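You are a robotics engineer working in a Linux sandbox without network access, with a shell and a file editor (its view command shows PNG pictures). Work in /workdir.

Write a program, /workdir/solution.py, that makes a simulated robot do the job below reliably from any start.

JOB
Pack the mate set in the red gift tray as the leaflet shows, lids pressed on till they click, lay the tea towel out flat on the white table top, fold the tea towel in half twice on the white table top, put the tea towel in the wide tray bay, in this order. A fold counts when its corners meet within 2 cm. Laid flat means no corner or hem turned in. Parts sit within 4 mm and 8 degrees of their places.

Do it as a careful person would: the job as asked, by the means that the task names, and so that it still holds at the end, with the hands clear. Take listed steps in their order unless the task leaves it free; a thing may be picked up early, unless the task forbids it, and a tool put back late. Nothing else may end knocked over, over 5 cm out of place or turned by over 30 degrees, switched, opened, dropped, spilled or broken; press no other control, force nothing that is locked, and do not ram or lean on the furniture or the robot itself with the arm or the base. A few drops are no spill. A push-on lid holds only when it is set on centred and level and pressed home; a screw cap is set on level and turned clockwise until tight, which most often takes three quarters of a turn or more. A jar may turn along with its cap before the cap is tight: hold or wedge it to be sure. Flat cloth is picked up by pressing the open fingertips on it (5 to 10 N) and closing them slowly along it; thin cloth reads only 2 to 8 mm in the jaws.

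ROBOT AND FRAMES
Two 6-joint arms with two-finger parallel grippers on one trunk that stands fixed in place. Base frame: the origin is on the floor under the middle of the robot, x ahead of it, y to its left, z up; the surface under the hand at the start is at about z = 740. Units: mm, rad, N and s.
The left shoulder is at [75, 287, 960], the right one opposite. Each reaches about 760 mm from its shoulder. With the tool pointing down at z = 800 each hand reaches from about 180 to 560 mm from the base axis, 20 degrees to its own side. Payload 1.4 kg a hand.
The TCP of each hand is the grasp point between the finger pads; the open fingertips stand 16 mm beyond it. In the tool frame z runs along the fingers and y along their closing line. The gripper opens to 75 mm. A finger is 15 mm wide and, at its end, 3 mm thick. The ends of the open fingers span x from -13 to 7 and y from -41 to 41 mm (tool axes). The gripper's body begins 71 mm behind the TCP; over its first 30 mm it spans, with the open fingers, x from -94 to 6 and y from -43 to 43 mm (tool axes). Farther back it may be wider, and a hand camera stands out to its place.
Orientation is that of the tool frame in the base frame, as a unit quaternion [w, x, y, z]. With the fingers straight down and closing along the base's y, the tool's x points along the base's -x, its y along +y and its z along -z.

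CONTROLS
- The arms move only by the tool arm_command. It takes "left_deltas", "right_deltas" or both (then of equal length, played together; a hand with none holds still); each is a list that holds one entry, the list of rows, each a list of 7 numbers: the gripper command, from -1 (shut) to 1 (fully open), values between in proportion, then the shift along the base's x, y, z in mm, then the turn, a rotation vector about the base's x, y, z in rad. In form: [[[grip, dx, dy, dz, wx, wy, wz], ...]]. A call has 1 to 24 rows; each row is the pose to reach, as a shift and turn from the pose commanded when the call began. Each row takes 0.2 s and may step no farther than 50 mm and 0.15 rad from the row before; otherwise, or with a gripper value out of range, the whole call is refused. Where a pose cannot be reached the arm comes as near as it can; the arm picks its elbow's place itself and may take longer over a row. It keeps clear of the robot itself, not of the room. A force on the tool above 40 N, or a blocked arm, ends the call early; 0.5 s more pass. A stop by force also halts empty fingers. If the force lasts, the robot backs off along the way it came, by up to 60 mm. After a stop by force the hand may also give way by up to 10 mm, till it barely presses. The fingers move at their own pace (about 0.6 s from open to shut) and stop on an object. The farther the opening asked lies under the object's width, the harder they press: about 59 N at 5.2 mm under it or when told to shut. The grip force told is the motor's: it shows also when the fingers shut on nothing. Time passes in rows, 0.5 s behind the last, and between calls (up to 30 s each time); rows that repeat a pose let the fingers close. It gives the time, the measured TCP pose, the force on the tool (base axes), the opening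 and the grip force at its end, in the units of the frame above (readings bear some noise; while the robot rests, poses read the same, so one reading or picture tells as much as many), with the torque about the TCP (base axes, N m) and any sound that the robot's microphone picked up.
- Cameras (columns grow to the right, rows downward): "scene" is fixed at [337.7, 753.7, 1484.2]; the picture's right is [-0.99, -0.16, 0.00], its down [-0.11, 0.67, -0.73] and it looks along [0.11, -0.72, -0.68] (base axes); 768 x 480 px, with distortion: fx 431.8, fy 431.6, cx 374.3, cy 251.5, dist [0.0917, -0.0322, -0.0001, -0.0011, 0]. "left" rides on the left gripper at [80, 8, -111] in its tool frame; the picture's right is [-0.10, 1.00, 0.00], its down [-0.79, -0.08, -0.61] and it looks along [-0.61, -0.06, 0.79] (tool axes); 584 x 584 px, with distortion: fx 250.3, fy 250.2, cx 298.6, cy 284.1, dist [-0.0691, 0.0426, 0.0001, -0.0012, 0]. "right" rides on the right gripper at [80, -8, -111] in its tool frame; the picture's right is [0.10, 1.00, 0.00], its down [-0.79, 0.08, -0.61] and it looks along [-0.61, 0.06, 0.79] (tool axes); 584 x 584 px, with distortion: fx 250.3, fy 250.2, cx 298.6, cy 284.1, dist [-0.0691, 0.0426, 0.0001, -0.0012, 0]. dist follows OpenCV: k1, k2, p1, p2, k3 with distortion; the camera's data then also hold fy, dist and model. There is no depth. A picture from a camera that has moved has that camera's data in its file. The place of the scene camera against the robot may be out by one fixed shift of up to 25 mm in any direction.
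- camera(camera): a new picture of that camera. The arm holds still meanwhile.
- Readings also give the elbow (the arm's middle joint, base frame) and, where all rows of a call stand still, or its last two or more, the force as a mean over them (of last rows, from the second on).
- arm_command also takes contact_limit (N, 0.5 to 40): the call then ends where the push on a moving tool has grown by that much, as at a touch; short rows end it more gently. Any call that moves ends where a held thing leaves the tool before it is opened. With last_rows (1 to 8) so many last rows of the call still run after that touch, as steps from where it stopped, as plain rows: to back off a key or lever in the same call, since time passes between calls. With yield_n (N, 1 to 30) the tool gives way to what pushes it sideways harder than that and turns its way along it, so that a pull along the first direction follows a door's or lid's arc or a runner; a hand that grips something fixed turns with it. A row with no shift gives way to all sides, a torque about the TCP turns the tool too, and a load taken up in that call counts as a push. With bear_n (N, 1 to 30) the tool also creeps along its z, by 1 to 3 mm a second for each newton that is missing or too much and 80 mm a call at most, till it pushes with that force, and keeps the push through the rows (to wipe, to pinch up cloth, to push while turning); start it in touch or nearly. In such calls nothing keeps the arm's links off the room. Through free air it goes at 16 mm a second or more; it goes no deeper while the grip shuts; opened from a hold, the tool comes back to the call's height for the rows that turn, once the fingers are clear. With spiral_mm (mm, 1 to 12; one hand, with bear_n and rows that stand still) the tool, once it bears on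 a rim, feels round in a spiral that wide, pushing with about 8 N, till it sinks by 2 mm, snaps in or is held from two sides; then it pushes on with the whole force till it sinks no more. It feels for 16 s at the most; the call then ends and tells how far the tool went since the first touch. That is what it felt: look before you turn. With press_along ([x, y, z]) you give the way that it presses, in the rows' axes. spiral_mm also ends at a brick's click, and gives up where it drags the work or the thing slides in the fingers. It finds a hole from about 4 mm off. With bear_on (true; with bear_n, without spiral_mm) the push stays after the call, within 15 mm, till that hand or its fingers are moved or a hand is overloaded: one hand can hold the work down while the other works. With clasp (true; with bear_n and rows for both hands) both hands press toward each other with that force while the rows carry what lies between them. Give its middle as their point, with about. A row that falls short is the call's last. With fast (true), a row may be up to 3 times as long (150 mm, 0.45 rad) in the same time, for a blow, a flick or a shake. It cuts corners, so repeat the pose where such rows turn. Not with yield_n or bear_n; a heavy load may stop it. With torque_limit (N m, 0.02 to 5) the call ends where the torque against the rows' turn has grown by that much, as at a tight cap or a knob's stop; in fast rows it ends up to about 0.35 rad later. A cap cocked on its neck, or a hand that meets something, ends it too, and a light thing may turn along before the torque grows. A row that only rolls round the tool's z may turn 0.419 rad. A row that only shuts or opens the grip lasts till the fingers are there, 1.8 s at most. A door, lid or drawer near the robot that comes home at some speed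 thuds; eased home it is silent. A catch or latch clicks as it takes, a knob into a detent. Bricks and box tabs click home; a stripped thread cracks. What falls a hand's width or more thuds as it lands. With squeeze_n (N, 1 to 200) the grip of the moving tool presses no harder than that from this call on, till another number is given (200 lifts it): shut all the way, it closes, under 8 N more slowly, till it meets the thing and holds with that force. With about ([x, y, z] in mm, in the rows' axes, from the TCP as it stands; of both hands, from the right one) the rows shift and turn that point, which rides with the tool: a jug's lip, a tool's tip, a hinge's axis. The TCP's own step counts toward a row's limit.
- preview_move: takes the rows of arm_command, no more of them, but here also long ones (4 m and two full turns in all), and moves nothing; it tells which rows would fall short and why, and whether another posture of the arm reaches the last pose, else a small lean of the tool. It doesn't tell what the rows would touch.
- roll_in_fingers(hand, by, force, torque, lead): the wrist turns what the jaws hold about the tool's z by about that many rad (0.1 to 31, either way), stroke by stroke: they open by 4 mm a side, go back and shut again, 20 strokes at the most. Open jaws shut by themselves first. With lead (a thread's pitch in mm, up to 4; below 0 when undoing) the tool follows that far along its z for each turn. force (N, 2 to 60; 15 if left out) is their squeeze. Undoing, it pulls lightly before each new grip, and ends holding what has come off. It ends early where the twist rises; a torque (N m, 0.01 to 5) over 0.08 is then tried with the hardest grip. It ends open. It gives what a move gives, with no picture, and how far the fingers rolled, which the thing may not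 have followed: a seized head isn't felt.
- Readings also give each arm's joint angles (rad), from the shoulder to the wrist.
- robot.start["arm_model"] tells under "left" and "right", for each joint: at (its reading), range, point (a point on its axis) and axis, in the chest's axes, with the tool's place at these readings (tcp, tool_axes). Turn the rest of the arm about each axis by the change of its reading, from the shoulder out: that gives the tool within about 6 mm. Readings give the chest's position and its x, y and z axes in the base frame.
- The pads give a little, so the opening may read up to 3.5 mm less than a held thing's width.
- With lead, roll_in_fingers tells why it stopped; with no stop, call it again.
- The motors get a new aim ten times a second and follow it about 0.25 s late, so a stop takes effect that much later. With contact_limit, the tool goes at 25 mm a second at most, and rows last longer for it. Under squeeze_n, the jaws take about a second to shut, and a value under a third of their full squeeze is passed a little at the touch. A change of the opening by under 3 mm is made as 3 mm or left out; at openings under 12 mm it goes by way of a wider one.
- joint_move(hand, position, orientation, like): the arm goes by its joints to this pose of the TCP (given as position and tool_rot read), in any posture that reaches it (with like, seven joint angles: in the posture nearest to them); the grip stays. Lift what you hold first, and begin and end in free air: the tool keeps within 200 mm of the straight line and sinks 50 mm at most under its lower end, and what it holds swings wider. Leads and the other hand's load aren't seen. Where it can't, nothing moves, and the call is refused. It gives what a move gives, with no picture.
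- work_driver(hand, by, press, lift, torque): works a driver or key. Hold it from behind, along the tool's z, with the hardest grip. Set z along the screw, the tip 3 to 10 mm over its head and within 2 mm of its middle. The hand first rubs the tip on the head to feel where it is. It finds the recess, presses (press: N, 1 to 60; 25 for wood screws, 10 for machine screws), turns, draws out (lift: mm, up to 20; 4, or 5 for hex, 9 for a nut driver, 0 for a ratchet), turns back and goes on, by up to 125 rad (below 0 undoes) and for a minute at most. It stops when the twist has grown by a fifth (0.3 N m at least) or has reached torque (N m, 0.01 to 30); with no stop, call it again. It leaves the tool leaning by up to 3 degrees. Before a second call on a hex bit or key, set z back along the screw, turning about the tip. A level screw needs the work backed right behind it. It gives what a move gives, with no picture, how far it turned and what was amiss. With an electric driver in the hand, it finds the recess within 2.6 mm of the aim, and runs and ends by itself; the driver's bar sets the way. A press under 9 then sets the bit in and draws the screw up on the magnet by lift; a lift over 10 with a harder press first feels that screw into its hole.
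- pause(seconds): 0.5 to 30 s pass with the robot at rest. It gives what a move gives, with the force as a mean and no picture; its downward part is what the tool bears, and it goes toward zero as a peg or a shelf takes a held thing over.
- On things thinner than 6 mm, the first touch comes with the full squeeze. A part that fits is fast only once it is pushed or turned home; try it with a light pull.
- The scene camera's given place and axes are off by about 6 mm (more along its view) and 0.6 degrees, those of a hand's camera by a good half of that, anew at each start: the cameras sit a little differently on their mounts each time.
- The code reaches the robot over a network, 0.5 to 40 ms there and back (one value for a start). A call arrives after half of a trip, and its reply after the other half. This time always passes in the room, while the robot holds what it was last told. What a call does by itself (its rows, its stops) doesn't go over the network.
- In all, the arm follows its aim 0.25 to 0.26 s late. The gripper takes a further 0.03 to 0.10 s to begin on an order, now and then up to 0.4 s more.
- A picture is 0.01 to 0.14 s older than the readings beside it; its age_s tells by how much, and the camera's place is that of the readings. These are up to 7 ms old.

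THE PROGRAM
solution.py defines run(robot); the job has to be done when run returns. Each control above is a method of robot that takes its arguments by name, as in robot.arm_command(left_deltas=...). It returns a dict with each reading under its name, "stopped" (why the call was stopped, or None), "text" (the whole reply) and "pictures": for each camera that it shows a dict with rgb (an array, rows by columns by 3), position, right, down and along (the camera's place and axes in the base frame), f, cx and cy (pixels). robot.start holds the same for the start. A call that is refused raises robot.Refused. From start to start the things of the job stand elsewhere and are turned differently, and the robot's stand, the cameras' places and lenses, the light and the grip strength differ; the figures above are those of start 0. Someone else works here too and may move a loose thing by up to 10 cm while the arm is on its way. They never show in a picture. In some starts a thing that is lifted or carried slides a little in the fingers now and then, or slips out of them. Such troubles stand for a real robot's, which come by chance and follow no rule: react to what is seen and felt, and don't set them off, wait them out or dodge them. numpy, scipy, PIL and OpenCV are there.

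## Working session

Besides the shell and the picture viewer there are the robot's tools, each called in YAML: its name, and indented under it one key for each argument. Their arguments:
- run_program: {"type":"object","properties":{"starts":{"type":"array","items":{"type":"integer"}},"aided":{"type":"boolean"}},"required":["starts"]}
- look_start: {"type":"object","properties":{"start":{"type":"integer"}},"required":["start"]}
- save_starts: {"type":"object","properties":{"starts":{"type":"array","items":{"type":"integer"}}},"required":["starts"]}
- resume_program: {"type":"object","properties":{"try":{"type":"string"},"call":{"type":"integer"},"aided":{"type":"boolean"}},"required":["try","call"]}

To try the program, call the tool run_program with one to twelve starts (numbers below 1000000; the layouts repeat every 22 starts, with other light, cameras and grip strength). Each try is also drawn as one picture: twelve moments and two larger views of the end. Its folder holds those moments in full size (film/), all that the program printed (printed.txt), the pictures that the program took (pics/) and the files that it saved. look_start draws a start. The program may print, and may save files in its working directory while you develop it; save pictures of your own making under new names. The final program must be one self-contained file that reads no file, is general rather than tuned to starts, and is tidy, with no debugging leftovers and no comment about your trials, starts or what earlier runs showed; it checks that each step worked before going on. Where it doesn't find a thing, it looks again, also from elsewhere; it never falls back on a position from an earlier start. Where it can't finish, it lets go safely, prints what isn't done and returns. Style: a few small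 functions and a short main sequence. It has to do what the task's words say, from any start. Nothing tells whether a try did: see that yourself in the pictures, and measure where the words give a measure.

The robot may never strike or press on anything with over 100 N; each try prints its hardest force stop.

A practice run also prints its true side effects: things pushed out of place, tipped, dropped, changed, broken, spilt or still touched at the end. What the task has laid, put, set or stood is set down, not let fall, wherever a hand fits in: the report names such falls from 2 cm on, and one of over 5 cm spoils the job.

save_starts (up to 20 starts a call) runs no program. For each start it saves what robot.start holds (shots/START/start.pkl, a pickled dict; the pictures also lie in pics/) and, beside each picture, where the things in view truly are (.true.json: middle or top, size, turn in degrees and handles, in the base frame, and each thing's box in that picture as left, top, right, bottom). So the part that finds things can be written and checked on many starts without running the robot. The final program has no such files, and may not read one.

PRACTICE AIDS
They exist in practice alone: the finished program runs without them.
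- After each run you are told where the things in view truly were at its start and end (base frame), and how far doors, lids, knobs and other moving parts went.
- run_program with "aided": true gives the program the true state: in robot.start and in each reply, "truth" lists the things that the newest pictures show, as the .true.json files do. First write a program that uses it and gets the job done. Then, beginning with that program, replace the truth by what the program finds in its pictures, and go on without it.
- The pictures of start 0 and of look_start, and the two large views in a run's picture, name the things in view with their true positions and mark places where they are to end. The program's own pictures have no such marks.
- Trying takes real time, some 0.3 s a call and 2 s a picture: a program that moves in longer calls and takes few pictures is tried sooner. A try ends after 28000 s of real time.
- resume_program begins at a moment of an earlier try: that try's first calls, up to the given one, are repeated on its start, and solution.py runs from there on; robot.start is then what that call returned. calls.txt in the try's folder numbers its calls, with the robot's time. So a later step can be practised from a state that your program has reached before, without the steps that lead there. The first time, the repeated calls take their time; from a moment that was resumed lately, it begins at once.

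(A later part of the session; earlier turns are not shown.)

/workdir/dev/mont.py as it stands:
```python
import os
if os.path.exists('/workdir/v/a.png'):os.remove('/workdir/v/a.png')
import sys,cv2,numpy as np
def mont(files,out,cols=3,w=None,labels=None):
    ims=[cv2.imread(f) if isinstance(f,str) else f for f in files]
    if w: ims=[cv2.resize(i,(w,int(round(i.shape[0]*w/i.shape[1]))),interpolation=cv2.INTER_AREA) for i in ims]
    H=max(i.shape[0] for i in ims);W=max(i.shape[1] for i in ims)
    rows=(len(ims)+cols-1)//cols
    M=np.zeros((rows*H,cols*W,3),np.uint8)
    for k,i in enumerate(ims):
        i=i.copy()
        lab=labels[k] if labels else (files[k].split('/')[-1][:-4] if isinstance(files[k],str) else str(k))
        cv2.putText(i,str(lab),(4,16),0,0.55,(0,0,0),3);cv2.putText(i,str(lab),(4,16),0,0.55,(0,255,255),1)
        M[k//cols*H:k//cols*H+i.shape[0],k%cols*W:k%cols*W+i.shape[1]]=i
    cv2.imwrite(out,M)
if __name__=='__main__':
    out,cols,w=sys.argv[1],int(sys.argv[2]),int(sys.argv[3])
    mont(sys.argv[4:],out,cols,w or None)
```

```bash
cd /workdir; sed -n '/^FLAT/,$p' runs/038_start28/log.txt | cut -c1-210 | head -60; cat dev/h3.py dev/top.py
```

```text
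FLAT 1 True
  t152.4 r579 r n12 [306.9 -47.1 849.2] e [0.4 0.6 2.3] [ 0.2 -0.4  0.3] F [-2.7 -2.3  0.3] op 74.6  
PIC 27 right T near [[539, 389, 741], [541, -81, 741], [184, -73, 741], [199, 397, 750]] 0.99 753.0
hem [189.3 -67.1] -1.0
take_end right True [205.  -38.4 742. ] 0 -1 44
  t153.9 r581 r n5 [258.8 -17.4 777.4] e [ 37.3 -20.5  67.8] [ 1.7 -1.8  0.8] F [ 1.3  0.2 -0.8] op 13.1  
    >> ['right hand out of reach, approached as far as the arm can: row 1 (row 1: the arm would meet the other arm; sho']
  t154.6 r582 r n4 [258.8 -17.4 777.4] e [ 37.3 -20.5  67.8] [ 1.7 -1.8  0.8] F [ 1.9 -0.4  0.2] op 13.1  
    >> ['right hand out of reach, approached as far as the arm can: row 1 (row 1: the arm would meet the other arm; sho']
  t155.3 r583 r n4 [258.8 -17.4 777.4] e [ 37.2 -20.5  67.8] [ 1.7 -1.8  0.8] F [2.5 0.6 0.5] op 13.1  
    >> ['right hand out of reach, approached as far as the arm can: row 1 (row 1: the arm would meet the other arm; sho']
  t156.0 r584 r n3 [258.8 -17.4 777.4] e [ 37.2 -20.5  67.7] [ 1.7 -1.8  0.8] F [1.2 0.4 1.1] op 13.1  
    >> ['right hand out of reach, approached as far as the arm can: row 1 (row 1: the arm would meet the other arm; sho']
  t156.8 r587 r n13 [206.3 -38.4 759.4] e [89.5  0.4 85.7] [ 1.7 -1.8  0.8] F [ 2.6 -0.1  1.1] op 13.1  
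    >> ['right hand out of reach, approached as far as the arm can: row 1 (row 1: the arm would meet the other arm; sho']
floor [87.6]
  t157.7 r588 r n8 [206.3 -38.4 845.1] e [90.   3.9 47.9] [ 1.7 -2.3  0.8] F [ 1.9  0.1 -0.7] op 0.0  
    >> ['right hand out of reach, approached as far as the arm can: row 2 (row 2: joint 4 at its end (1 is at the shoul']
  t158.4 r589 r n5 [206.3 -38.4 857.1] e [88.7  4.1 39. ] [ 1.8 -2.2  0.5] F [ 1.9 -0.1  0.2] op 0.0  
    >> ['right hand out of reach, approached as far as the arm can: row 1 (row 1: joint 4 at its end (1 is at the shoul']
held [(0.0, 42.6)]
  t159.1 r590 r n6 [294.4 -33.7 776. ] e [  1.6  -0.7 120.3] [ 2.3 25.7  0.3] F [-2.5 -2.3 -2. ] op 0.0  
    >> ['right hand out of reach, approached as far as the arm can: row 1 (row 1: joint 4 at its end (1 is at the shoul']
  t159.8 r591 r n6 [294.4 -33.7 776. ] e [  3.9   0.1 109.8] [ 2.8 22.8  0.3] F [2.2 0.5 0.3] op 0.0  
    >> ['right hand out of reach, approached as far as the arm can: row 1 (row 1: the arm would meet the other arm; sho']
  t160.6 r592 r n6 [294.4 -33.7 776. ] e [  3.9   0.1 109.9] [ 2.8 22.8  0.3] F [3.7 1.8 0.8] op 0.0  
    >> ['right hand out of reach, approached as far as the arm can: row 1 (row 1: the arm would meet the other arm; sho']
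  t161.3 r593 r n6 [294.4 -33.7 776. ] e [  3.8   0.1 109.9] [ 2.8 22.8  0.3] F [3.  2.3 1.3] op 0.0  
    >> ['right hand out of reach, approached as far as the arm can: row 1 (row 1: the arm would meet the other arm; sho']
  t162.8 r595 r n4 [298.2 -33.6 885.9] e [-1.8 -0.3 -1.1] [-0.1 -0.   0.1] F [ 2.3  0.8 -0.6] op 49.9  
  t163.9 r596 r n8 [ 291.7  -39.2 1013. ] e [  5.    3.1 -85.7] [-12.5  10.9   0.2] F [2.3 2.7 0.6] op 49.9  
    >> ['right hand out of reach, approached as far as the arm can: row 3 (row 3: the arm would meet the other arm; sho']
  t164.6 r597 r n5 [ 291.7  -39.2 1013. ] e [  5.    3.  -85.7] [-12.5  10.9   0.1] F [ 3.   2.2 -0.2] op 49.9  
    >> ['right hand out of reach, approached as far as the arm can: row 1 (row 1: the arm would meet the other arm; sho']
  t165.4 r599 r n5 [ 291.7  -39.2 1013. ] e [  5.    3.  -85.7] [-12.5  10.9   0.1] F [2.  2.4 0.3] op 49.9  
    >> ['right hand out of reach, approached as far as the arm can: row 1 (row 1: the arm would meet the other arm; sho']
  t166.1 r600 r n5 [ 291.7  -39.2 1013. ] e [  5.    2.9 -85.7] [-12.5  10.9   0.1] F [1.9 2.3 1.3] op 49.9  
    >> ['right hand out of reach, approached as far as the arm can: row 1 (row 1: the arm would meet the other arm; sho']
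  t167.2 r602 r n3 [306.9 -47.1 849.2] e [-2.7 -1.4  4.4] [-0.1 -0.   0.1] F [-5.1 -2.3  0.6] op 75.0  
PIC 28 right T near [[539, 389, 741], [541, -81, 741], [184, -73, 741], [199, 397, 750]] 0.99 753.0
hem [190.8 -67.8] -0.5
take_end right True [208.6 -37.2 742. ] 0 -1 49
  t168.1 r604 r n5 [262.5 -16.6 777.4] e [ 35.1 -22.3  68.8] [ 1.7 -2.4  1. ] F [ 0.9 -0.9  1. ] op 12.6  
    >> ['right hand out of reach, approached as far as the arm can: row 1 (row 1: the arm would meet the other arm; sho']
  t168.8 r606 r n4 [262.5 -16.6 777.4] e [ 33.  -20.9  66.9] [ 1.7 -2.1  1. ] F [0.3 0.1 0.5] op 12.6  
    >> ['right hand out of reach, approached as far as the arm can: row 1 (row 1: the arm would meet the other arm; sho']
  t169.6 r607 r n3 [262.5 -16.6 777.4] e [ 33.  -20.9  66.9] [ 1.7 -2.1  1. ] F [-0.1  0.   1.8] op 12.6  
    >> ['right hand out of reach, approached as far as the arm can: row 1 (row 1: the arm would meet the other arm; sho']
  t170.3 r609 r n3 [262.5 -16.6 777.4] e [ 33.  -20.9  66.8] [ 1.7 -2.1  1. ] F [ 1.  -0.8  1. ] op 12.6  
    >> ['right hand out of reach, approached as far as the arm can: row 1 (row 1: the arm would meet the other arm; sho']
  t171.0 r610 r n13 [210.  -37.2 759.4] e [85.5 -0.3 84.8] [ 1.7 -2.1  1. ] F [ 0.9 -0.2 -0.6] op 12.6  
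    >> ['right hand out of reach, approached as far as the arm can: row 1 (row 1: the arm would meet the other arm; sho']
floor [86.8]
  t171.9 r611 r n8 [210.  -37.2 844.2] e [85.3  1.5 48.2] [ 1.4 -2.2  0.9] F [-0.2 -1.1 -0.4] op 0.0  
    >> ['right hand out of reach, approached as far as the arm can: row 2 (row 2: joint 4 at its end (1 is at the shoul']
  t172.7 r612 r n5 [210.  -37.2 856.2] e [84.4  2.1 39.2] [ 1.6 -2.1  0.6] F [ 3.3  3.  -1.2] op 0.0  
    >> ['right hand out of reach, approached as far as the arm can: row 1 (row 1: joint 4 at its end (1 is at the shoul']
held [(0.0, 45.3)]
  t173.4 r613 r n6 [293.6 -34.7 776. ] e [  2.   -1.1 120. ] [ 2.  25.8  0.4] F [-0.1  1.2 -0.9] op 0.0  
    >> ['right hand out of reach, approached as far as the arm can: row 1 (row 1: joint 4 at its end (1 is at the shoul']
"""h3.py cols scale run:a-b ... : hand pictures rectified on the table around y=0, true corners numbered, pinches that follow"""
from top import *
ims=[];labs=[]
for a in sys.argv[3:]:
    run,_,sel=a.partition(':');L=data(run);T=open(f'/workdir/runs/{run}/log.txt').read().split('\n')
    I=[i for i,e in enumerate(L) if e['tag'].startswith(sel[1:])] if sel[0]=='@' else range(int(sel.split('-')[0]),int(sel.split('-')[-1])+1)
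    for i in I:
        e=L[i]
        if e['cam']=='scene':continue
        v=replay(S,e);c=v.hand[0];sc=float(sys.argv[2]);W=sc*160
        im,px=rect([v],sc,c[1]+W,c[1]-W,c[0]+W,c[0]-W);t=th(e,'tea towel')
        for k,p in enumerate(np.array(t['own_corners'])+e['d'] if t else[]):
            q=px(v.ground(v.project(p),743)[0]);cv2.circle(im,q,3,(0,0,255),-1);cv2.putText(im,f'{k} z{p[2]-740:.0f}',(q[0]+5,q[1]),0,.4,(0,0,255))
        k=next(k for k,l in enumerate(T) if l.startswith(f'PIC {i} '))
        for l in T[k+1:]:
            if l.startswith('PIC'):break
            if m:=re.match(r'take_end (\w+) (\w+) \[(.*)\] (\S+) (\S+) (\S+)',l):
                p=np.array(m[3].split(),float);u=S.toward(float(m[5])+90)*float(m[6])/2;cv2.line(im,px(p-u),px(p+u),(255,0,0) if m[1]=='left' else(200,0,200),2)
            if l.startswith('held'):cv2.putText(im,l[5:30],(4,36),0,.5,(255,0,0))
        ims.append(im);labs.append(f"{run[9:]}:{i} {e['tag'][2:]} {c[:2].round()}")
mont(ims,'../v/a.png',int(sys.argv[1]),None,labs)
"""top.py cols run[:first-last] ... : each overview rectified to one top view (x up, y left), with the following pinches"""
from c1 import *
import re
S=load('core','vision','tray','towel')
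def rect(vs,sc=2.2,y0=520,y1=-200,x0=660,x1=130):
    xs,ys=np.arange(x0,x1,-sc),np.arange(y0,y1,-sc);g=np.stack([*np.meshgrid(xs,ys,indexing='ij'),np.full((len(xs),len(ys)),743.)],-1)
    out=np.full(g.shape,90,np.uint8);best=np.full(g.shape[:2],1e9)
    for v in vs:
        uv=v.project(g).astype(np.float32);ok=cv2.remap(v.free,uv[...,0],uv[...,1],cv2.INTER_NEAREST)>0;d=np.where(ok,S.length(g-v.eye[0]),2e9)
        im=cv2.remap(v.raw[...,::-1].copy(),uv[...,0],uv[...,1],cv2.INTER_LINEAR);out[d<best]=im[d<best];best=np.minimum(best,d)
    return out,lambda p:(int((y0-p[1])/sc),int((x0-p[0])/sc))
if __name__=='__main__':
  ims=[];labs=[]
  for a in sys.argv[2:]:
    run,_,sel=a.partition(':');L=data(run);T=open(f'/workdir/runs/{run}/log.txt').read().split('\n');lo,hi=map(int,sel.split('-')) if sel else(0,999);i=0
    while i<len(L):
        if 'overview' not in L[i]['tag'] or not lo<=i<=hi:i+=1;continue
        j=i
        while j<len(L) and j<i+4 and L[j]['tag']==L[i]['tag']:j+=1
        im,px=rect([replay(S,e) for e in L[i:j]]);t=th(L[j-1],'tea towel')
        for c in(t['own_corners'] if t else[]):cv2.circle(im,px(c+L[i]['d']),2,(0,0,255),-1)
        k=next(k for k,l in enumerate(T) if l.startswith(f'PIC {j-1} '))
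        for l in T[k+1:]:
            if 'overview' in l and l.startswith('PIC'):break
            if m:=re.match(r'take_end (\w+) (\w+) \[(.*)\] (\S+) (\S+) (\S+)',l):
                p=np.array(m[3].split(),float);u=S.toward(float(m[5])+90)*float(m[6])/2;cv2.line(im,px(p-u),px(p+u),(255,0,0) if m[1]=='left' else(200,0,200),2)
            if l.startswith('corners'):
                for c in re.findall(r'array\(\[(.*?)\]',l):cv2.circle(im,px(np.array(c.split(','),float)),5,(0,140,255),1)
        ims.append(im);labs.append(f"{run[9:]}:{i} {t and t['lies_open']}");i=j
  mont(ims,'../v/a.png',int(sys.argv[1]),None,labs)
```

```bash
cd /workdir; cat src/towel.py src/vision.py
```

```text
# ---------------------------------------------------------------- seeing the towel

TOWEL = np.array([460.0, 345.0])
CLOTH = TABLE + 2
GREEN = (-1, 2, -1)
STRIPES = (18.6, 34.6), (46.0, 53.0)
DOTS = np.array([(x, y, 0) for x in np.linspace(101.5, 358.5, 5) for y in np.linspace(48, 297, 4)])
DOT_RADII = np.array([8.2, 15.8, 0])


def greens(view):
    mask = (view.tint(GREEN) > 0.42) & (view.g - view.r > -0.03) & (view.g - view.b > 0.12) & (view.g > -1.9)
    return cv2.medianBlur(np.uint8(mask), 3) & view.free


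def green_points(view):
    """Points of the towel's stripes and dots, as they lie on the table."""
    pixels = pixels_of(greens(view))
    points = view.ground(pixels, CLOTH) if len(pixels) else np.zeros((0, 3))
    points = points[(np.abs(points[:, :2] - [390, 100]) < [270, 560]).all(1)]
    if len(points) < 30:
        return points[:0]
    points = points[::1 + len(points) // 1000]
    groups = fclusterdata(points, 85, "distance")
    return points[groups == np.bincount(groups).argmax()]


def stripe_end(view, near, outward, reach):
    """The outer end of the largest piece of stripe near a point, and the direction along it from there; or None."""
    mask = greens(view)
    pixels = pixels_of(mask)
    if len(pixels):
        mask[tuple(pixels[length(view.ground(pixels, CLOTH) - near) > reach].T[::-1])] = 0
    pixels = pixels_of(largest_patch(mask))
    if len(pixels) < 200:
        return None
    points = view.ground(pixels, CLOTH + 8)
    apart = length(points - points[(points @ outward).argmax()])
    last, piece = points[apart < 24], points[apart < 60]
    inward = np.linalg.eigh(np.cov(piece.T))[1][:, 2]
    inward *= np.sign(inward @ (piece.mean(0) - last.mean(0)) + 1e-9)
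    return last.mean(0) + inward * np.percentile((last - last.mean(0)) @ inward, 3), inward


def corner_outline(view, eye):
    """A corner's own x runs along the long edge and its y along the short one."""
    curves = [DOTS[0] + circle(0, 1, 0, 340, 16) * DOT_RADII]
    for low, high in STRIPES:
        curves += [line([low, 95, 0], [low, 32, 0], 9), line([high, 32, 0], [high, 95, 0], 9)]
    layer = view.tint(GREEN)
    return [(points if eye[2] > 0 else points[::-1], layer) for points in curves]


def dots_in(view, height=CLOTH):
    """The middle of each dot in the picture, with the heading of its short axis."""
    count, labels = cv2.connectedComponents(greens(view))
    for label in range(1, count):
        points = view.ground(pixels_of(labels == label), height)
        if len(points) > 15:
            sizes, axes = np.linalg.eigh(np.cov(points[:, :2].T))
            if np.all(np.abs(2 * np.sqrt(np.abs(sizes)) - DOT_RADII[:2]) < [4, 6]):
                yield points.mean(0), heading(axes[:, 0])


def by_dots(view, pose, spot, height=CLOTH):
    """A corner's pose, corrected so that the dots near this spot of the towel lie where they are seen; or None."""
    seen = np.array([middle for middle, _ in dots_in(view, height)]).reshape(-1, 3)
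    seen = seen[(cdist(seen, placed(pose, DOTS)).min(1) < 28) & (length(seen - placed(pose, spot)) < 165)]
    if len(seen) < 2:
        return None
    expected = placed(pose, DOTS[cdist(seen, placed(pose, DOTS)).argmin(1)])
    first, second = (points - points.mean(0) for points in (expected, seen))
    swing = about(2, np.arctan2(np.cross(first, second)[:, 2].sum(), (first * second).sum()))
    say('dots', len(seen), seen.mean(0) - expected.mean(0), length(first @ swing.T - second).max().round(1))  #D
    return seen.mean(0) + swing @ (pose[0] - expected.mean(0)), swing @ pose[1]


def corners_in(view, stacked=False):
    """The poses of the corners that lie open. In a stack, stripes of a lower layer may show beyond a corner."""
    green, found = greens(view), []
    stripe = line([26.6, 35, 0], [26.6, 90, 0], 8)
    beyond = np.array([[x, -y - 24 * stacked, 0] for x in range(6, 47, 5) for y in (8, 15)])

    def covered(pose, points, mask=green):
        return sample(mask, view.project(placed(pose, points)), 0).mean()

    for (middle, yaw), swing, flip in product(dots_in(view), (0, 180), (0, np.pi)):
        frame = about(2, np.radians(yaw + swing)) @ about(0, flip)
        guess = middle - frame @ DOTS[0], frame
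        if covered(guess, stripe) > 0.3 and covered(guess, beyond) < 0.5:
            scale = 250 / length(guess[0] - view.eye[0])
            pose, share = fit([view], corner_outline, guess, [6, 6, 4, 3, 3, 5], (round(9 * scale), round(1 + 3 * scale), 2))
            SCORE.append((pose[0], round(share, 2), covered(pose, stripe), round(covered(pose, beyond, view.free - green), 2)))  #D
            if share > 0.68 and covered(pose, stripe) > 0.7 and covered(pose, beyond, view.free - green) > 0.9:
                frame = about(2, np.radians(heading(pose[1][:, 0]))) @ about(0, np.pi * (pose[1][2, 2] < 0))
                found.append((view.ground(view.project(pose[0]), CLOTH + 3 * stacked)[0], frame))
    return found


def hem_shows(view, corner):
    """Tells whether the wide stripe runs right up to where this corner's hem should be."""
    x, y, _ = placed(undone(corner), view.ground(pixels_of(greens(view)), CLOTH)).T
    stripe = y[(np.abs(x - 27) < 14) & (np.abs(y - 20) < 45)]
    say('hem', corner[0][:2], len(stripe) and np.percentile(stripe, 3).round(1))  #D
    return len(stripe) > 20 and np.percentile(stripe, 3) < 15


def corner_near(corners, point, reach):
    """The corner nearest to a point, or None if there is none within reach."""
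    apart = [length((pose[0] - point)[:2]) for pose in corners]
    return corners[np.argmin(apart)] if corners and min(apart) < reach else None


# ---------------------------------------------------------------- pictures

FINGER_INSIDE = np.array([[-6.0, 0, 15.7], [-31, 0, -19.3]])
FINGER_OUTSIDE = np.array([[6.0, 3.4, 11.9], [6, 7.4, -10.6], [6, 17.8, -35.2]])


def finger_edges(side, opening):
    """The inner and the outer edge of a finger as the camera sees them, in the tool's frame."""
    return [(edge + [0, opening / 2, 0]) * [1, side, 1] for edge in (FINGER_INSIDE, FINGER_OUTSIDE)]


class View:
    """A picture of a hand's camera. The table is about 1 in `rgb`; r, g and b are the logarithms."""

    def __init__(self, arm):
        reply = arm.robot.camera(camera=arm.name)
        picture = reply["pictures"][arm.name]
        point, frame = joined(camera_pose(picture), undone(arm.mount))
        arm.q = inverse(point - arm.foot, frame)
        keep(reply, arm.name, arm)  #D
        self.arm, self.q, self.eye, self.hand = arm, arm.q, arm.eye(), arm.pose()
        self.lens = np.array([[picture["f"], 0, picture["cx"]], [0, picture["fy"], picture["cy"]], [0, 0, 1]])
        self.distortion = np.array(picture["dist"], float)
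        self.rgb = cv2.GaussianBlur(np.array(picture["rgb"], np.float32), (0, 0), 0.8) / np.float32(arm.white)
        self.r, self.g, self.b = np.moveaxis(np.log(self.rgb + 0.02), 2, 0)
        self.free = self.beside_hand()

    def beside_hand(self):
        """Mask of the pixels that the hand does not cover."""
        covered = np.zeros(self.r.shape, np.uint8)
        for side in (1, -1):
            inside, outside = finger_edges(side, self.arm.opening)
            root = [outside[-1] + (outside[-1] - outside[-2]) * 1.2, inside[-1] + [0, 0, -20]]
            shape = self.project(placed(self.hand, np.vstack([inside[::-1], outside, root])))
            cv2.fillPoly(covered, [np.int32(shape)], 1)
        covered = cv2.dilate(covered, np.ones((7, 7)))
        covered[366:, 90:500] = covered[430:] = 1
        return np.pad(1 - covered[3:-3, 3:-3], 3)

    def project(self, points):
        local = placed(undone(self.eye), points)
        flat = local[..., :2] / np.maximum(local[..., 2:], 1.0)
        square = np.minimum((flat ** 2).sum(-1, keepdims=True), 4)
        k1, k2, p1, p2, _ = self.distortion
        bent = flat * (1 + k1 * square + k2 * square ** 2 + 2 * (flat @ [[p2], [p1]])) + square * [p2, p1]
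        return bent * self.lens.diagonal()[:2] + self.lens[:2, 2]

    def ground(self, pixels, z=TABLE):
        """The points at height z that these pixels show."""
        flat = cv2.undistortPoints(np.array(pixels, float).reshape(-1, 1, 2), self.lens, self.distortion)[:, 0]
        rays = np.c_[flat, np.ones(len(flat))] @ self.eye[1].T
        return self.eye[0] + rays * (z - self.eye[0][2]) / np.minimum(rays[:, 2:], -0.05)

    def tint(self, weights):
        return weights[0] * self.r + weights[1] * self.g + weights[2] * self.b

    def hide(self, points):
        """Leaves out the part of the picture that the hull of these points covers."""
        ahead = points[placed(undone(self.eye), points)[:, 2] > 15]
        if len(ahead):
            cv2.fillConvexPoly(self.free, cv2.convexHull(np.int32(self.project(ahead))), 0)

    def shows(self, points):
        return sample(self.free, self.project(points), 0) > 0


def sample(layer, pixels, order=1):
    return map_coordinates(layer, [pixels[..., 1], pixels[..., 0]], order=order)


def ramp(value, low, high):
    return np.clip((value - low) / (high - low), 0, 1)


def line(start, end, count):
    return np.linspace(start, end, count, dtype=float)


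def circle(centre, radius, start=0, end=350, count=36):
    angles = np.radians(np.linspace(start, end, count))
    return centre + radius * np.c_[np.cos(angles), np.sin(angles), 0 * angles]


def find_edge(view, points, layer, reach):
    """Looks across a curve for the step at which the layer rises toward the curve's left."""
    pixels = view.project(points)
    normals = unit(np.gradient(pixels, axis=0)[:, ::-1] * [1, -1])
    offsets = np.arange(-reach - 1.5, reach + 1.51, 0.5)
    across = pixels[:, None] + normals[:, None] * offsets[:, None]
    values, free = sample(layer, across), sample(view.free, across, 0)
    colours = np.dstack([sample(view.rgb[..., channel], across) for channel in range(3)])
    rise = (values[:, 4:] - values[:, :-4]) * free[:, 4:] * free[:, :-4]
    change = length(colours[:, 4:] - colours[:, :-4])
    near = np.abs(np.arange(rise.shape[1]) - rise.argmax(1)[:, None]) <= 2
    best, each = (change * near)[:, 1:-1].argmax(1) + 1, np.arange(len(points))
    before, peak, after = (change[each, best + k] for k in (-1, 0, 1))
    offset = offsets[best + 2] + np.clip((after - before) / (4 * (2 * peak - before - after) + 1e-9), -0.25, 0.25)
    good = (rise[each, best] > 0.1) & (free[each, best - 1] * free[each, best + 5] > 0) & view.shows(points)
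    return pixels + normals * offset[:, None], normals * good[:, None]


def fit(views, outline, guess, spread, reaches=(8, 4, 2)):
    """Moves a thing's pose until its outline lies on the edges in the pictures.

    `outline(view, eye)` gives curves in the thing's own frame, each with the layer to look in.
    `spread` tells how far the pose may be from the guess: three shifts in mm and three turns in degrees.
    Returns the pose and the share of the outline that was found."""
    def pose_for(x):
        return joined(guess, ((x * spread)[:3], turn(np.radians(x * spread)[3:])))

    def misses(x):
        pose = pose_for(x)
        return np.concatenate([((view.project(placed(pose, points)) - pixels) * normals).sum(1)
                               for view, points, pixels, normals in found] + [2 * x])

    x = np.zeros(6)
    for reach in reaches:
        pose, found = pose_for(x), []
        for view in views:
            curves = outline(view, placed(undone(pose), view.eye[0]))
            edges = [(points, *find_edge(view, placed(pose, points), layer, reach)) for points, layer in curves]
            found.append((view, *map(np.vstack, zip(*edges))))
        x = least_squares(misses, x, loss="soft_l1", f_scale=max(0.4, reach / 8), max_nfev=12).x
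    hit = np.concatenate([normals.any(1) for *_, normals in found]) & (np.abs(misses(x)[:-6]) < 1.2)
    shown = sum(view.shows(placed(pose, points)).sum() for view, points, *_ in found)
    FITS.append((found, hit))  #D
    return pose_for(x), hit.sum() / max(shown, min(len(hit) * 0.6, 100))


def largest_patch(mask):
    count, labels, stats, _ = cv2.connectedComponentsWithStats(np.uint8(mask), connectivity=4)
    return labels == 1 + stats[1:, 4].argmax() if count > 1 else labels > 0


def pixels_of(mask):
    return np.argwhere(mask)[:, ::-1]
```

```bash
cd /workdir/dev; python3 top.py 6 038_start3:14-99 038_start5:14-99 038_start10:14-99 038_start23:14-99 038_start28:14-99 038_start30:14-99 038_start46:14-99 038_start48:14-99 038_start51:14-99 038_start66:14-99 038_start75:14-99 038_start78:14-99; python3 -c "
import cv2;print(cv2.imread('../v/a.png').shape)"
```

```text
(964, 1968, 3)
```

View /workdir/v/a.png

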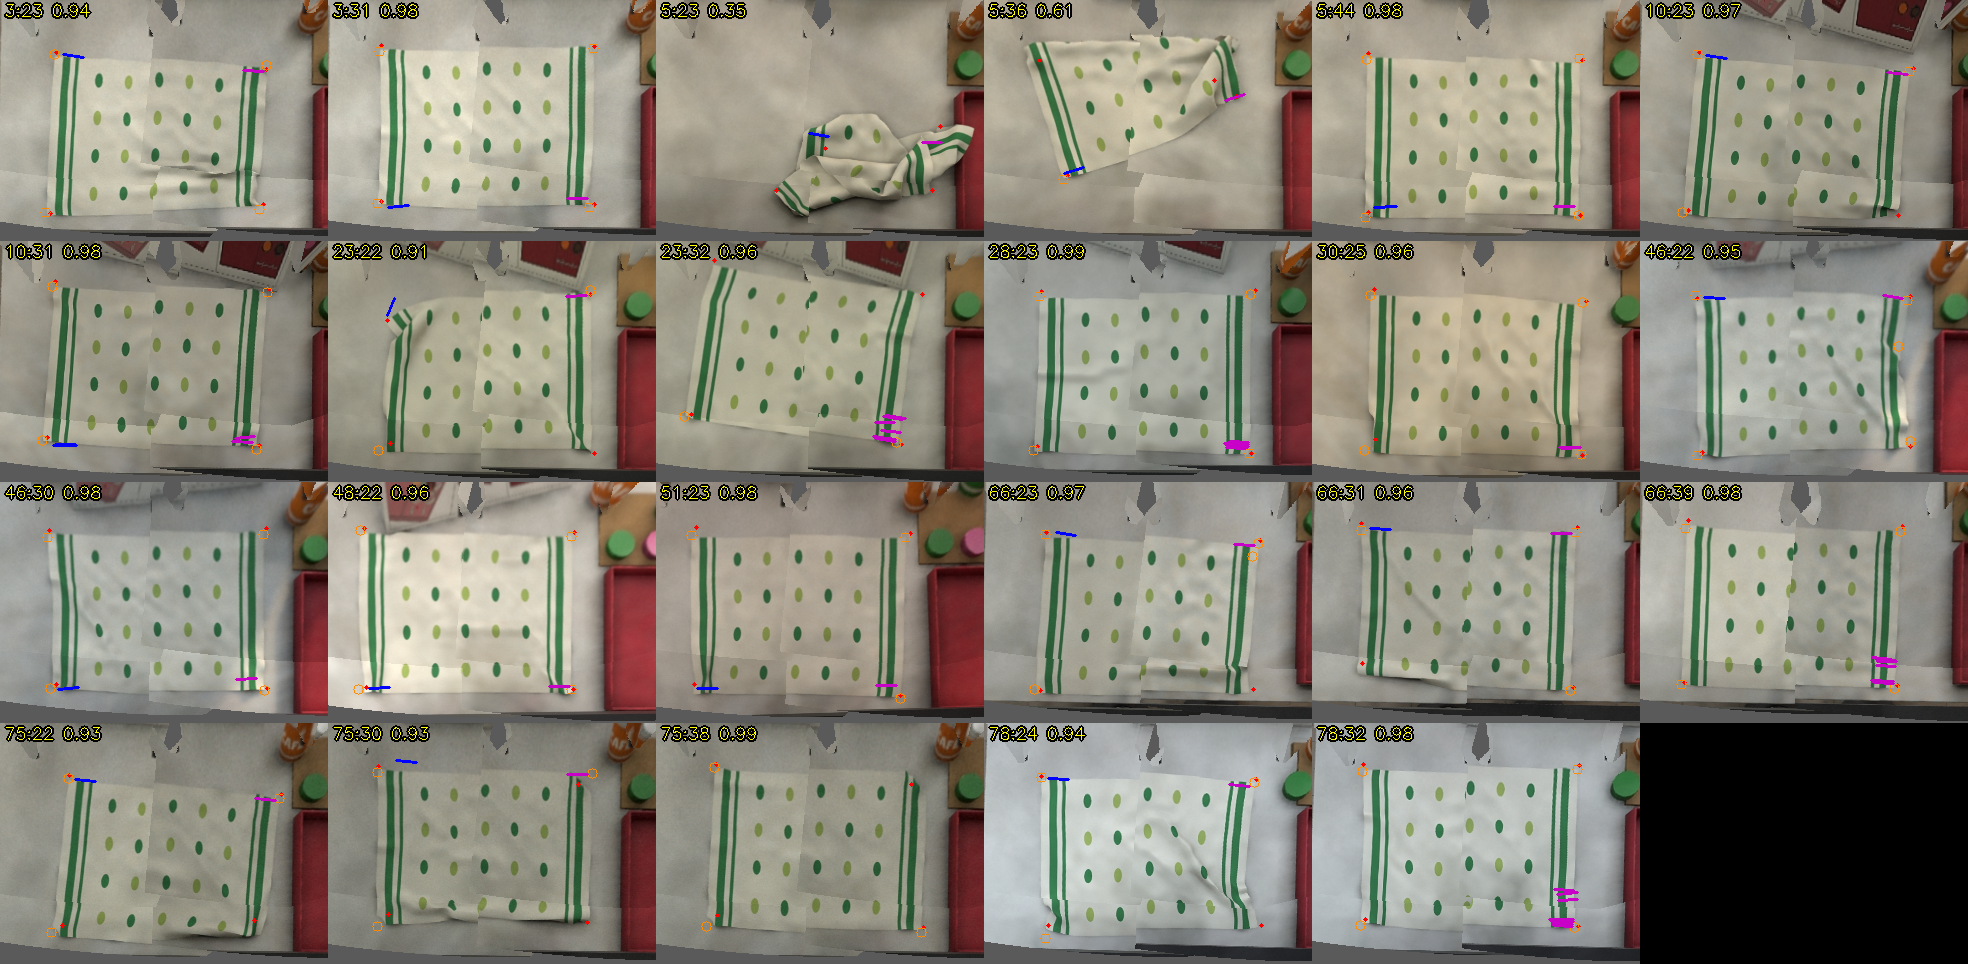

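```bash
cd /workdir/dev; python3 h3.py 6 0.8 "038_start3:@T fold1 " "038_start5:@T fold1 " "038_start10:@T fold1 " "038_start46:@T fold1 " "038_start48:@T fold1 " "038_start51:@T fold1 "; python3 -c "
import cv2;print(cv2.imread('../v/a.png').shape)"
```

```text
(1926, 1926, 3)
```

View /workdir/v/a.png

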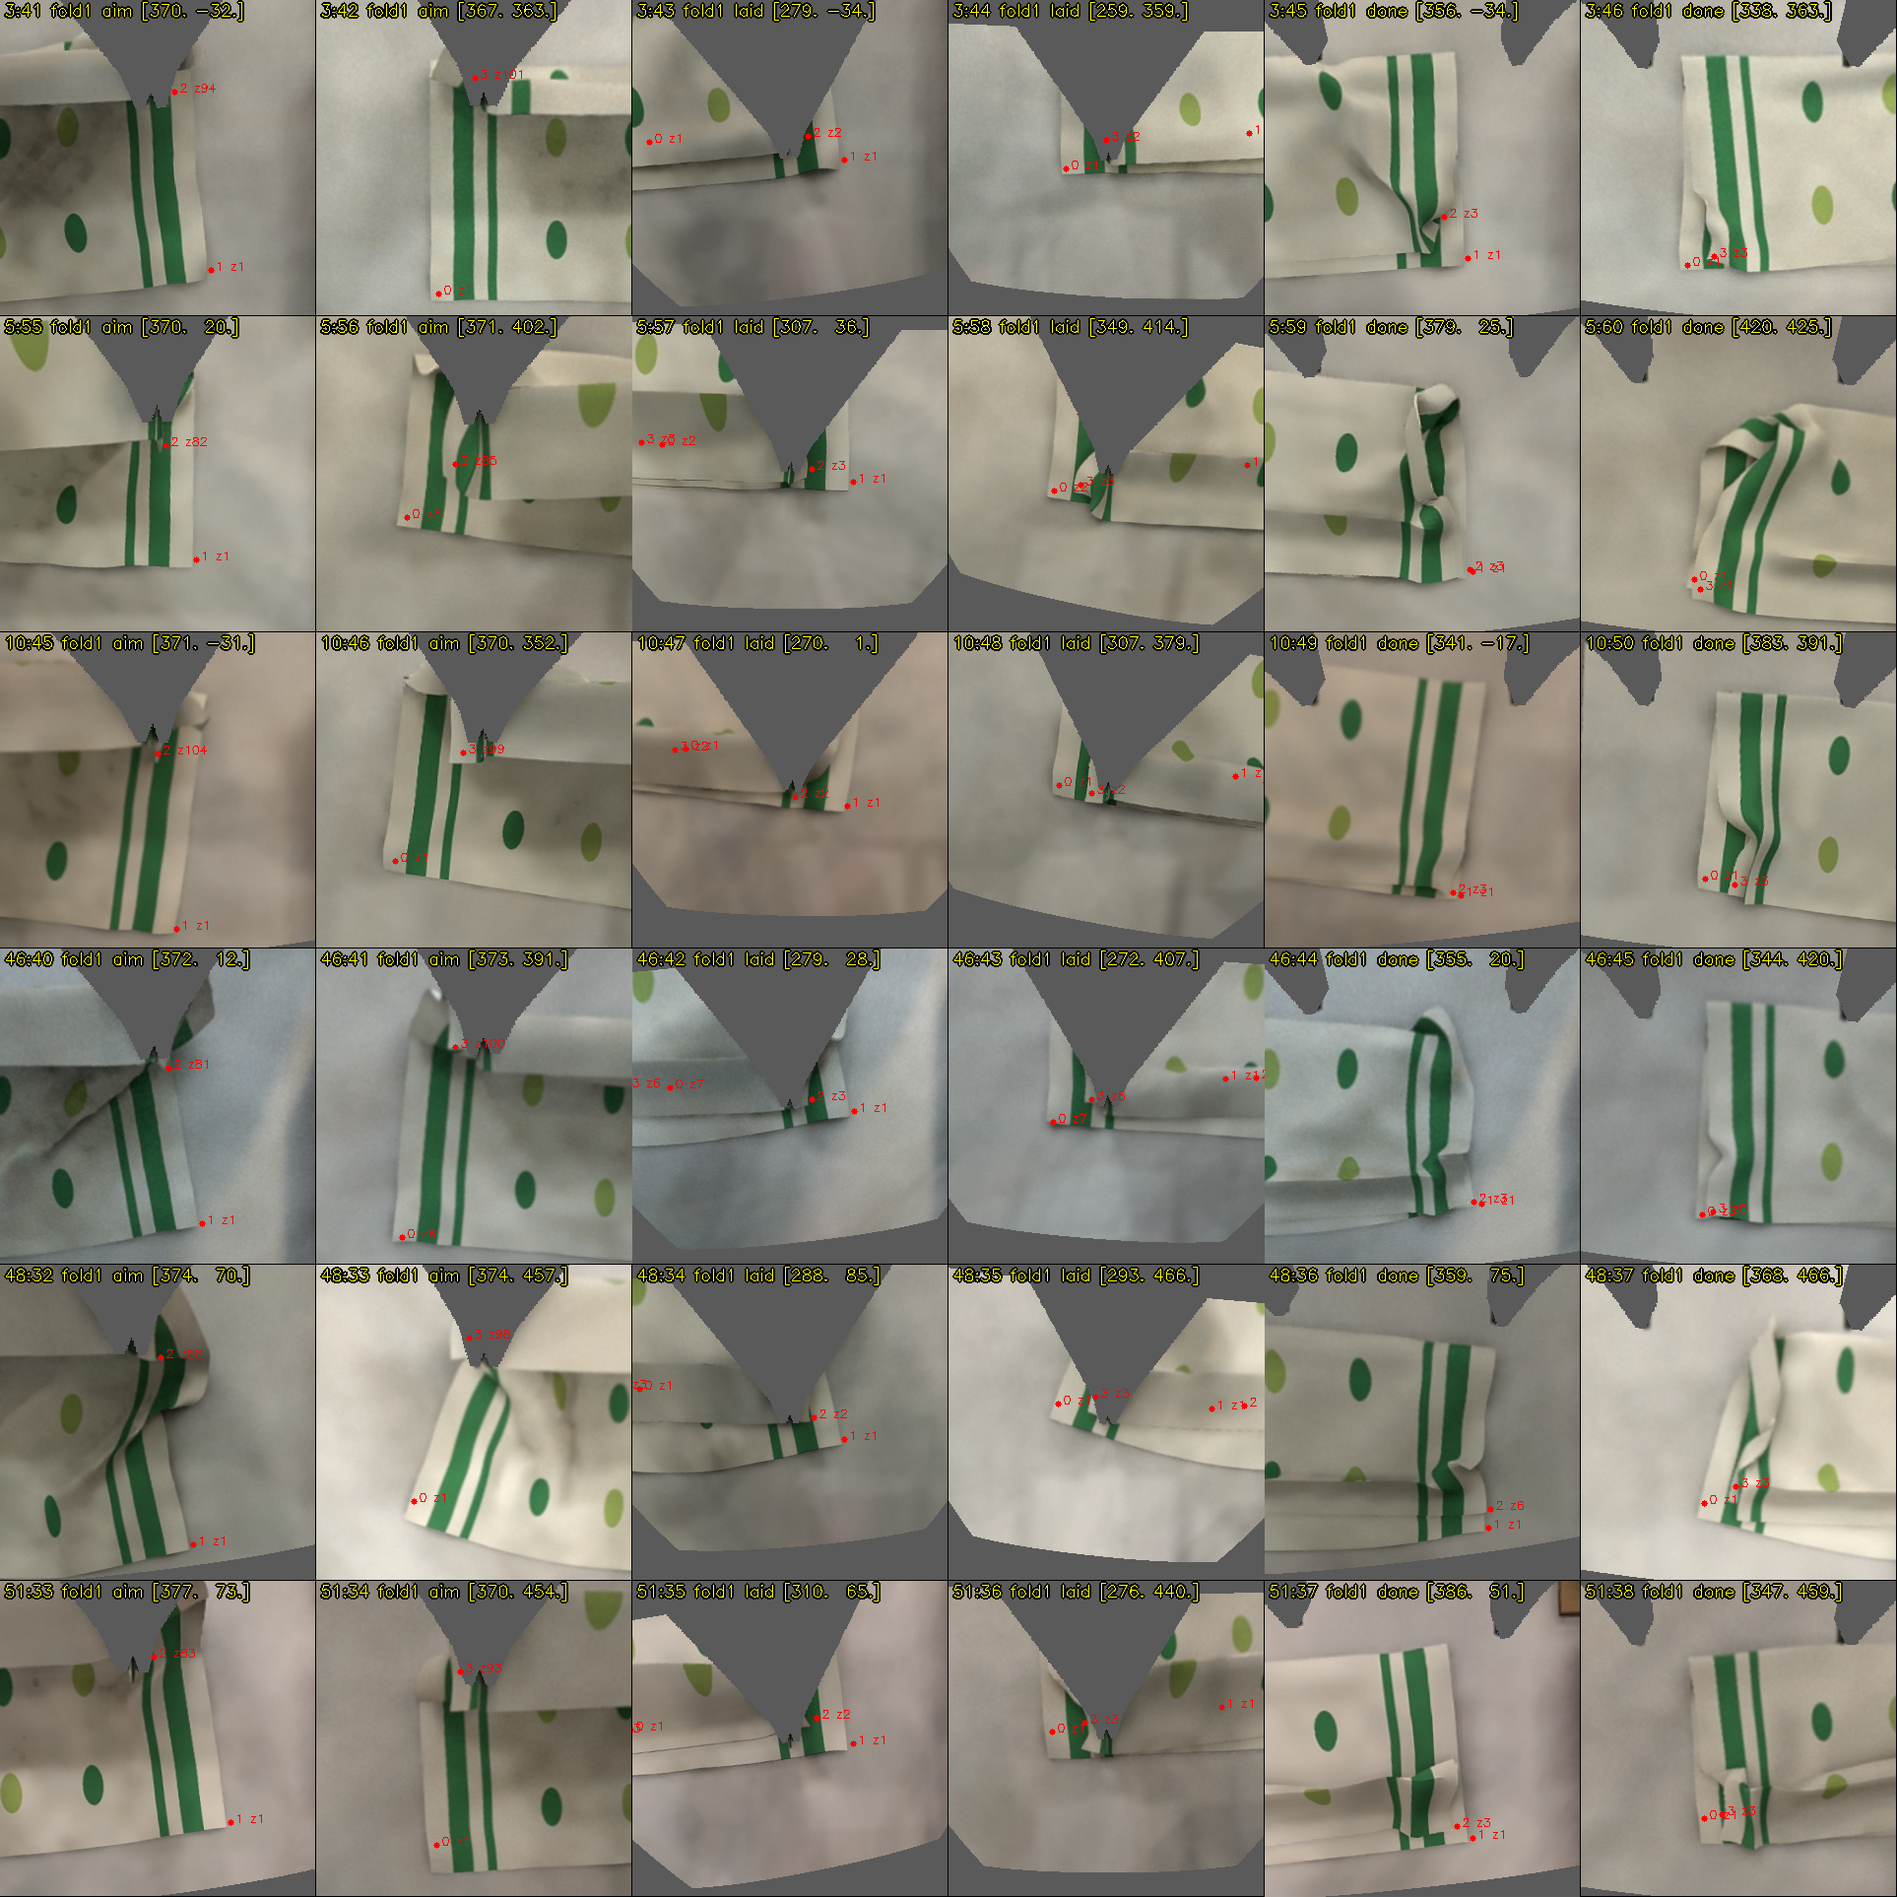

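```bash
cd /workdir/dev; python3 show.py 8 245 038_start3:47-60 038_start5:61-76 038_start10:51-66 038_start48:38-53; python3 -c "
import cv2;print(cv2.imread('../v/a.png').shape)"; cat show.py
```

```text
(1344, 1960, 3)
import sys,pickle,cv2,glob
from mont import mont
def pics(run):
    L=pickle.load(open(glob.glob(f'/workdir/runs/{run}')[0]+'/log.pkl','rb'))
    for e in L:e['pic']['rgb']=cv2.imdecode(e['pic']['rgb'],1)
    return L
if __name__=='__main__':
    cols,w=int(sys.argv[1]),int(sys.argv[2]);ims=[];labs=[]
    for a in sys.argv[3:]:
        run,_,sel=a.partition(':');L=pics(run)
        if sel in('scene','left','right'):I=[i for i,e in enumerate(L) if e['cam']==sel]
        elif sel.startswith('@'):I=[i for i,e in enumerate(L) if e['tag'].startswith(sel[1:])]
        elif '-' in sel[1:] and ',' not in sel:a,b=sel.split('-');I=range(int(a),min(int(b)+1,len(L)))
        elif sel:I=[int(s)%len(L) for s in sel.split(',')]
        else:I=range(len(L))
        for i in I:
            im=L[i]['pic']['rgb'][...,::-1]
            if L[i]['cam']!='scene':im=im[:400]
            ims.append(im);labs.append(f"{run.split('start')[-1]}:{i} {L[i]['cam'][0]} {L[i]['tag']}")
    mont(ims,'/workdir/v/a.png',cols,w,labs)
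```

View /workdir/v/a.png

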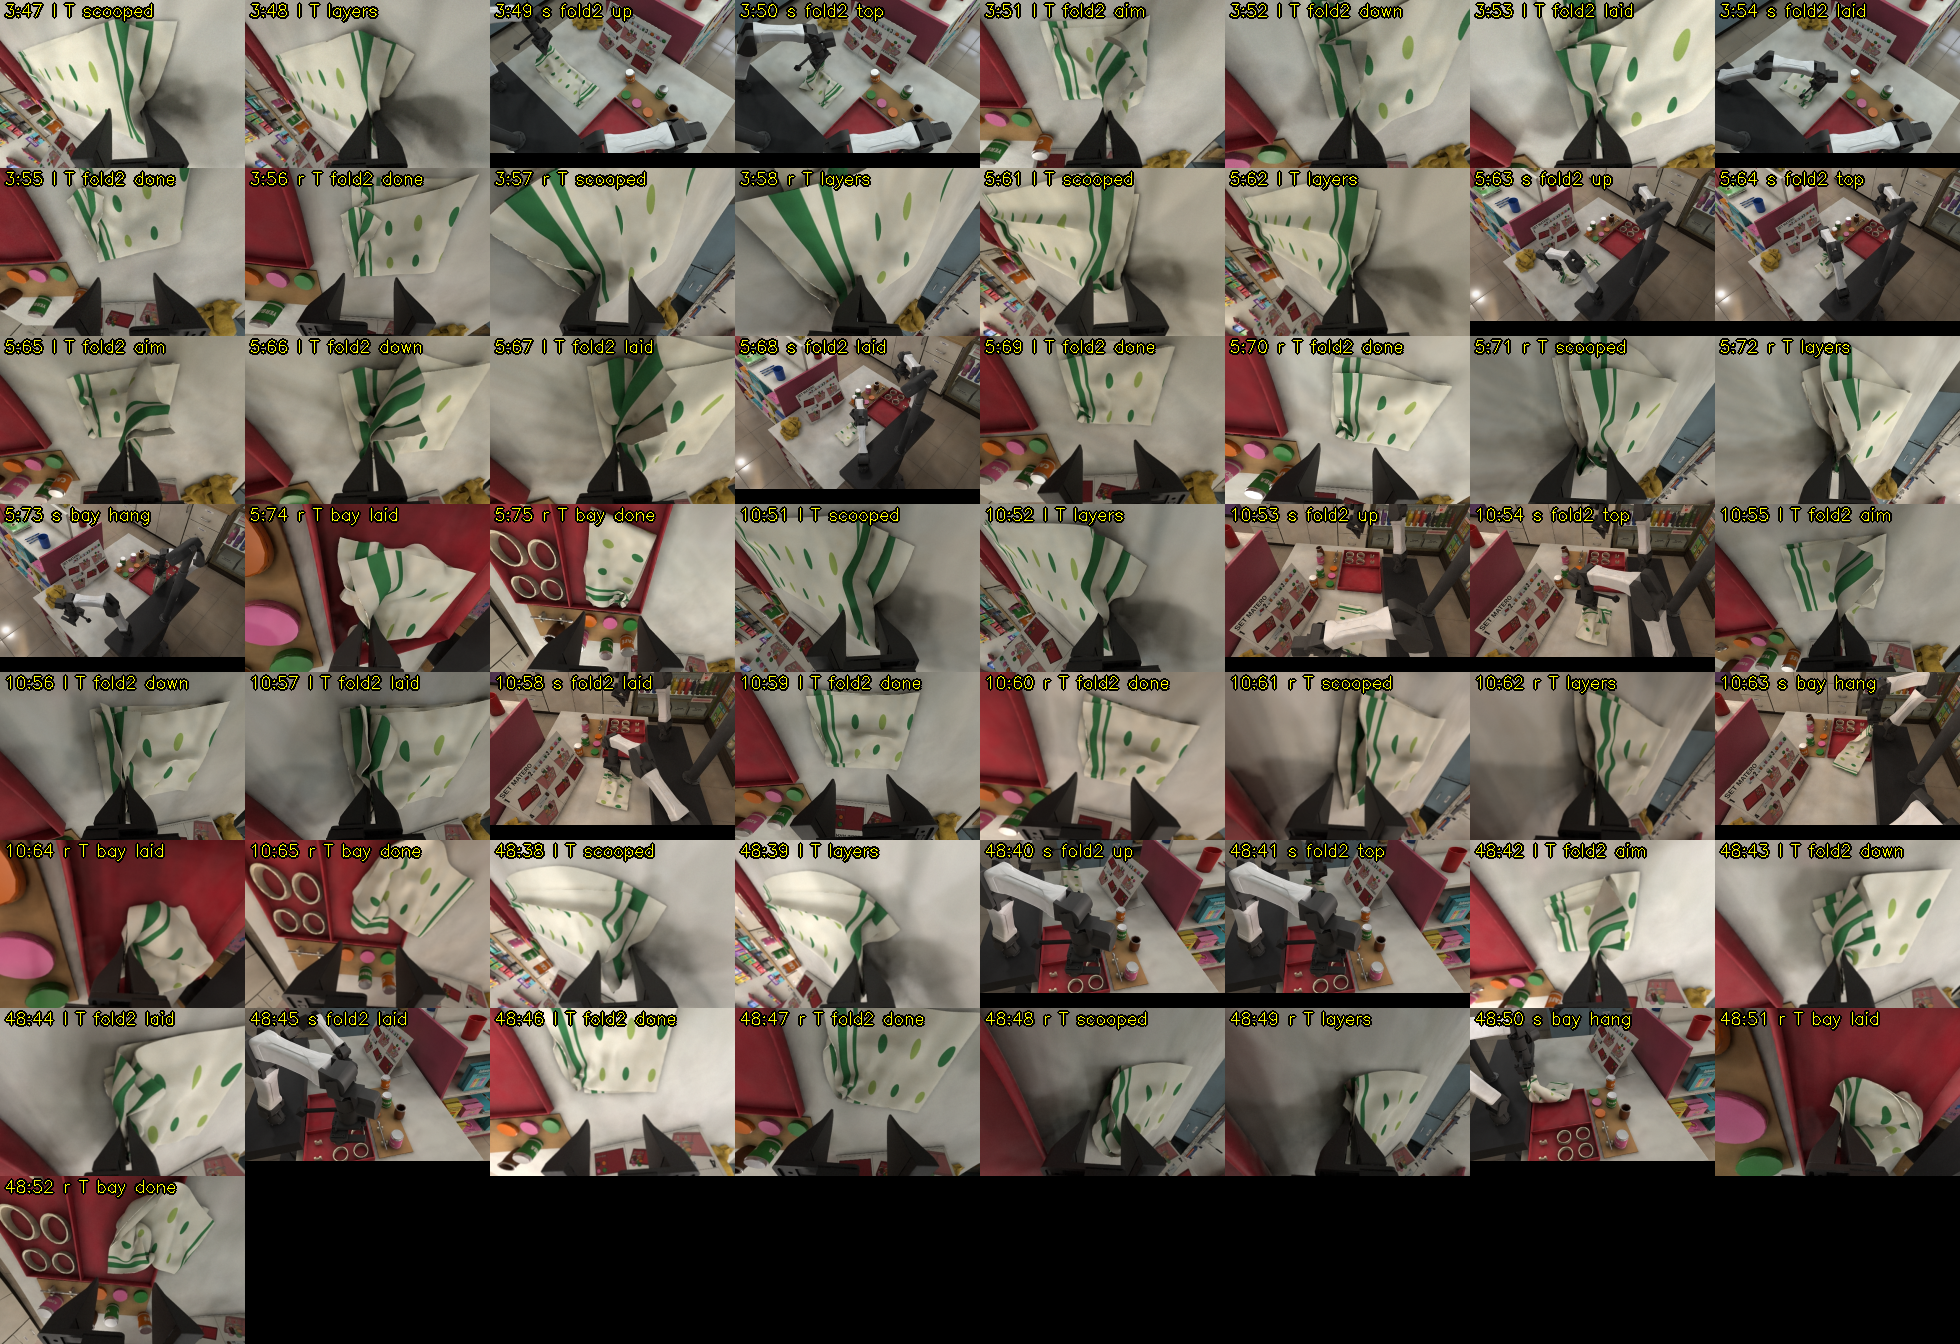

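```bash
cd /workdir/dev; python3 show.py 4 480 038_start10:51,52,57,59 038_start5:61,62,67,69 038_start3:47,48,53,55 038_start5:70,71,72,75; grep -n -A14 "T fold1 done" ../runs/038_start10/log.txt | sed -n '8,22p' | cut -c1-170
```

```text
351-  t347.6 r1270 l n11 [385.9 409.4 783.3] e [ 0.8 -0.2  0.1] [ 0.6 -0.1 -0.2] F [-0.3  0.1  1.9] op 44.5  
352-  t349.1 r1274 l n5 [385.9 409.4 768.3] e [-1.1  3.7 -5.4] [ 1.2 -0.1 -1. ] F [-0.4 -2.5  5.1] op 44.2  
353-  t351.7 r1284 l n10 [385.9 358.4 763. ] e [ 4.9 13.6  0.6] [ 2.5 -1.4  0.1] F [2.1 4.8 1.7] op 44.5  
354-PIC 51 left T scooped [[323, 420, 741], [254, -48, 741], [256, -40, 743], [312, 398, 744]] 0.49 772.0
355-floor -5.645804826193398
356-  t354.7 r1301 l n12 [385.9 377.3 749.5] e [-0.4 -0.6  2.7] [-0.2  0.7  0.4] F [-1.9 -2.1  1. ] op 8.7  
357-  t356.1 r1308 l n4 [385.6 376.6 752.2] e [0. 0. 0.] [0. 0. 0.] F [-2.2 -2.4  0.7] op 8.7  
358-PIC 52 left T layers [[330, 416, 741], [254, -48, 741], [256, -40, 743], [315, 395, 745]] 0.48 769.0
359-LAYERS 8.7 50.5 [[20.0, -3.0, 0.0], [0.0, -1.0, 0.0], [0.0, 0.0, 0.0], [10.0, 0.0, 2.0]]
360-  t360.1 r1333 l n17 [374.6 275.2 910.4] e [-2.4  0.2 -4.3] [-0.   0.5 -0.4] F [ 1.1  0.7 -0.7] op 3.0  
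361-PIC 53 scene fold2 up [[383, 315, 862], [254, -48, 741], [256, -40, 743], [355, 330, 857]] 0.39 926.0
```

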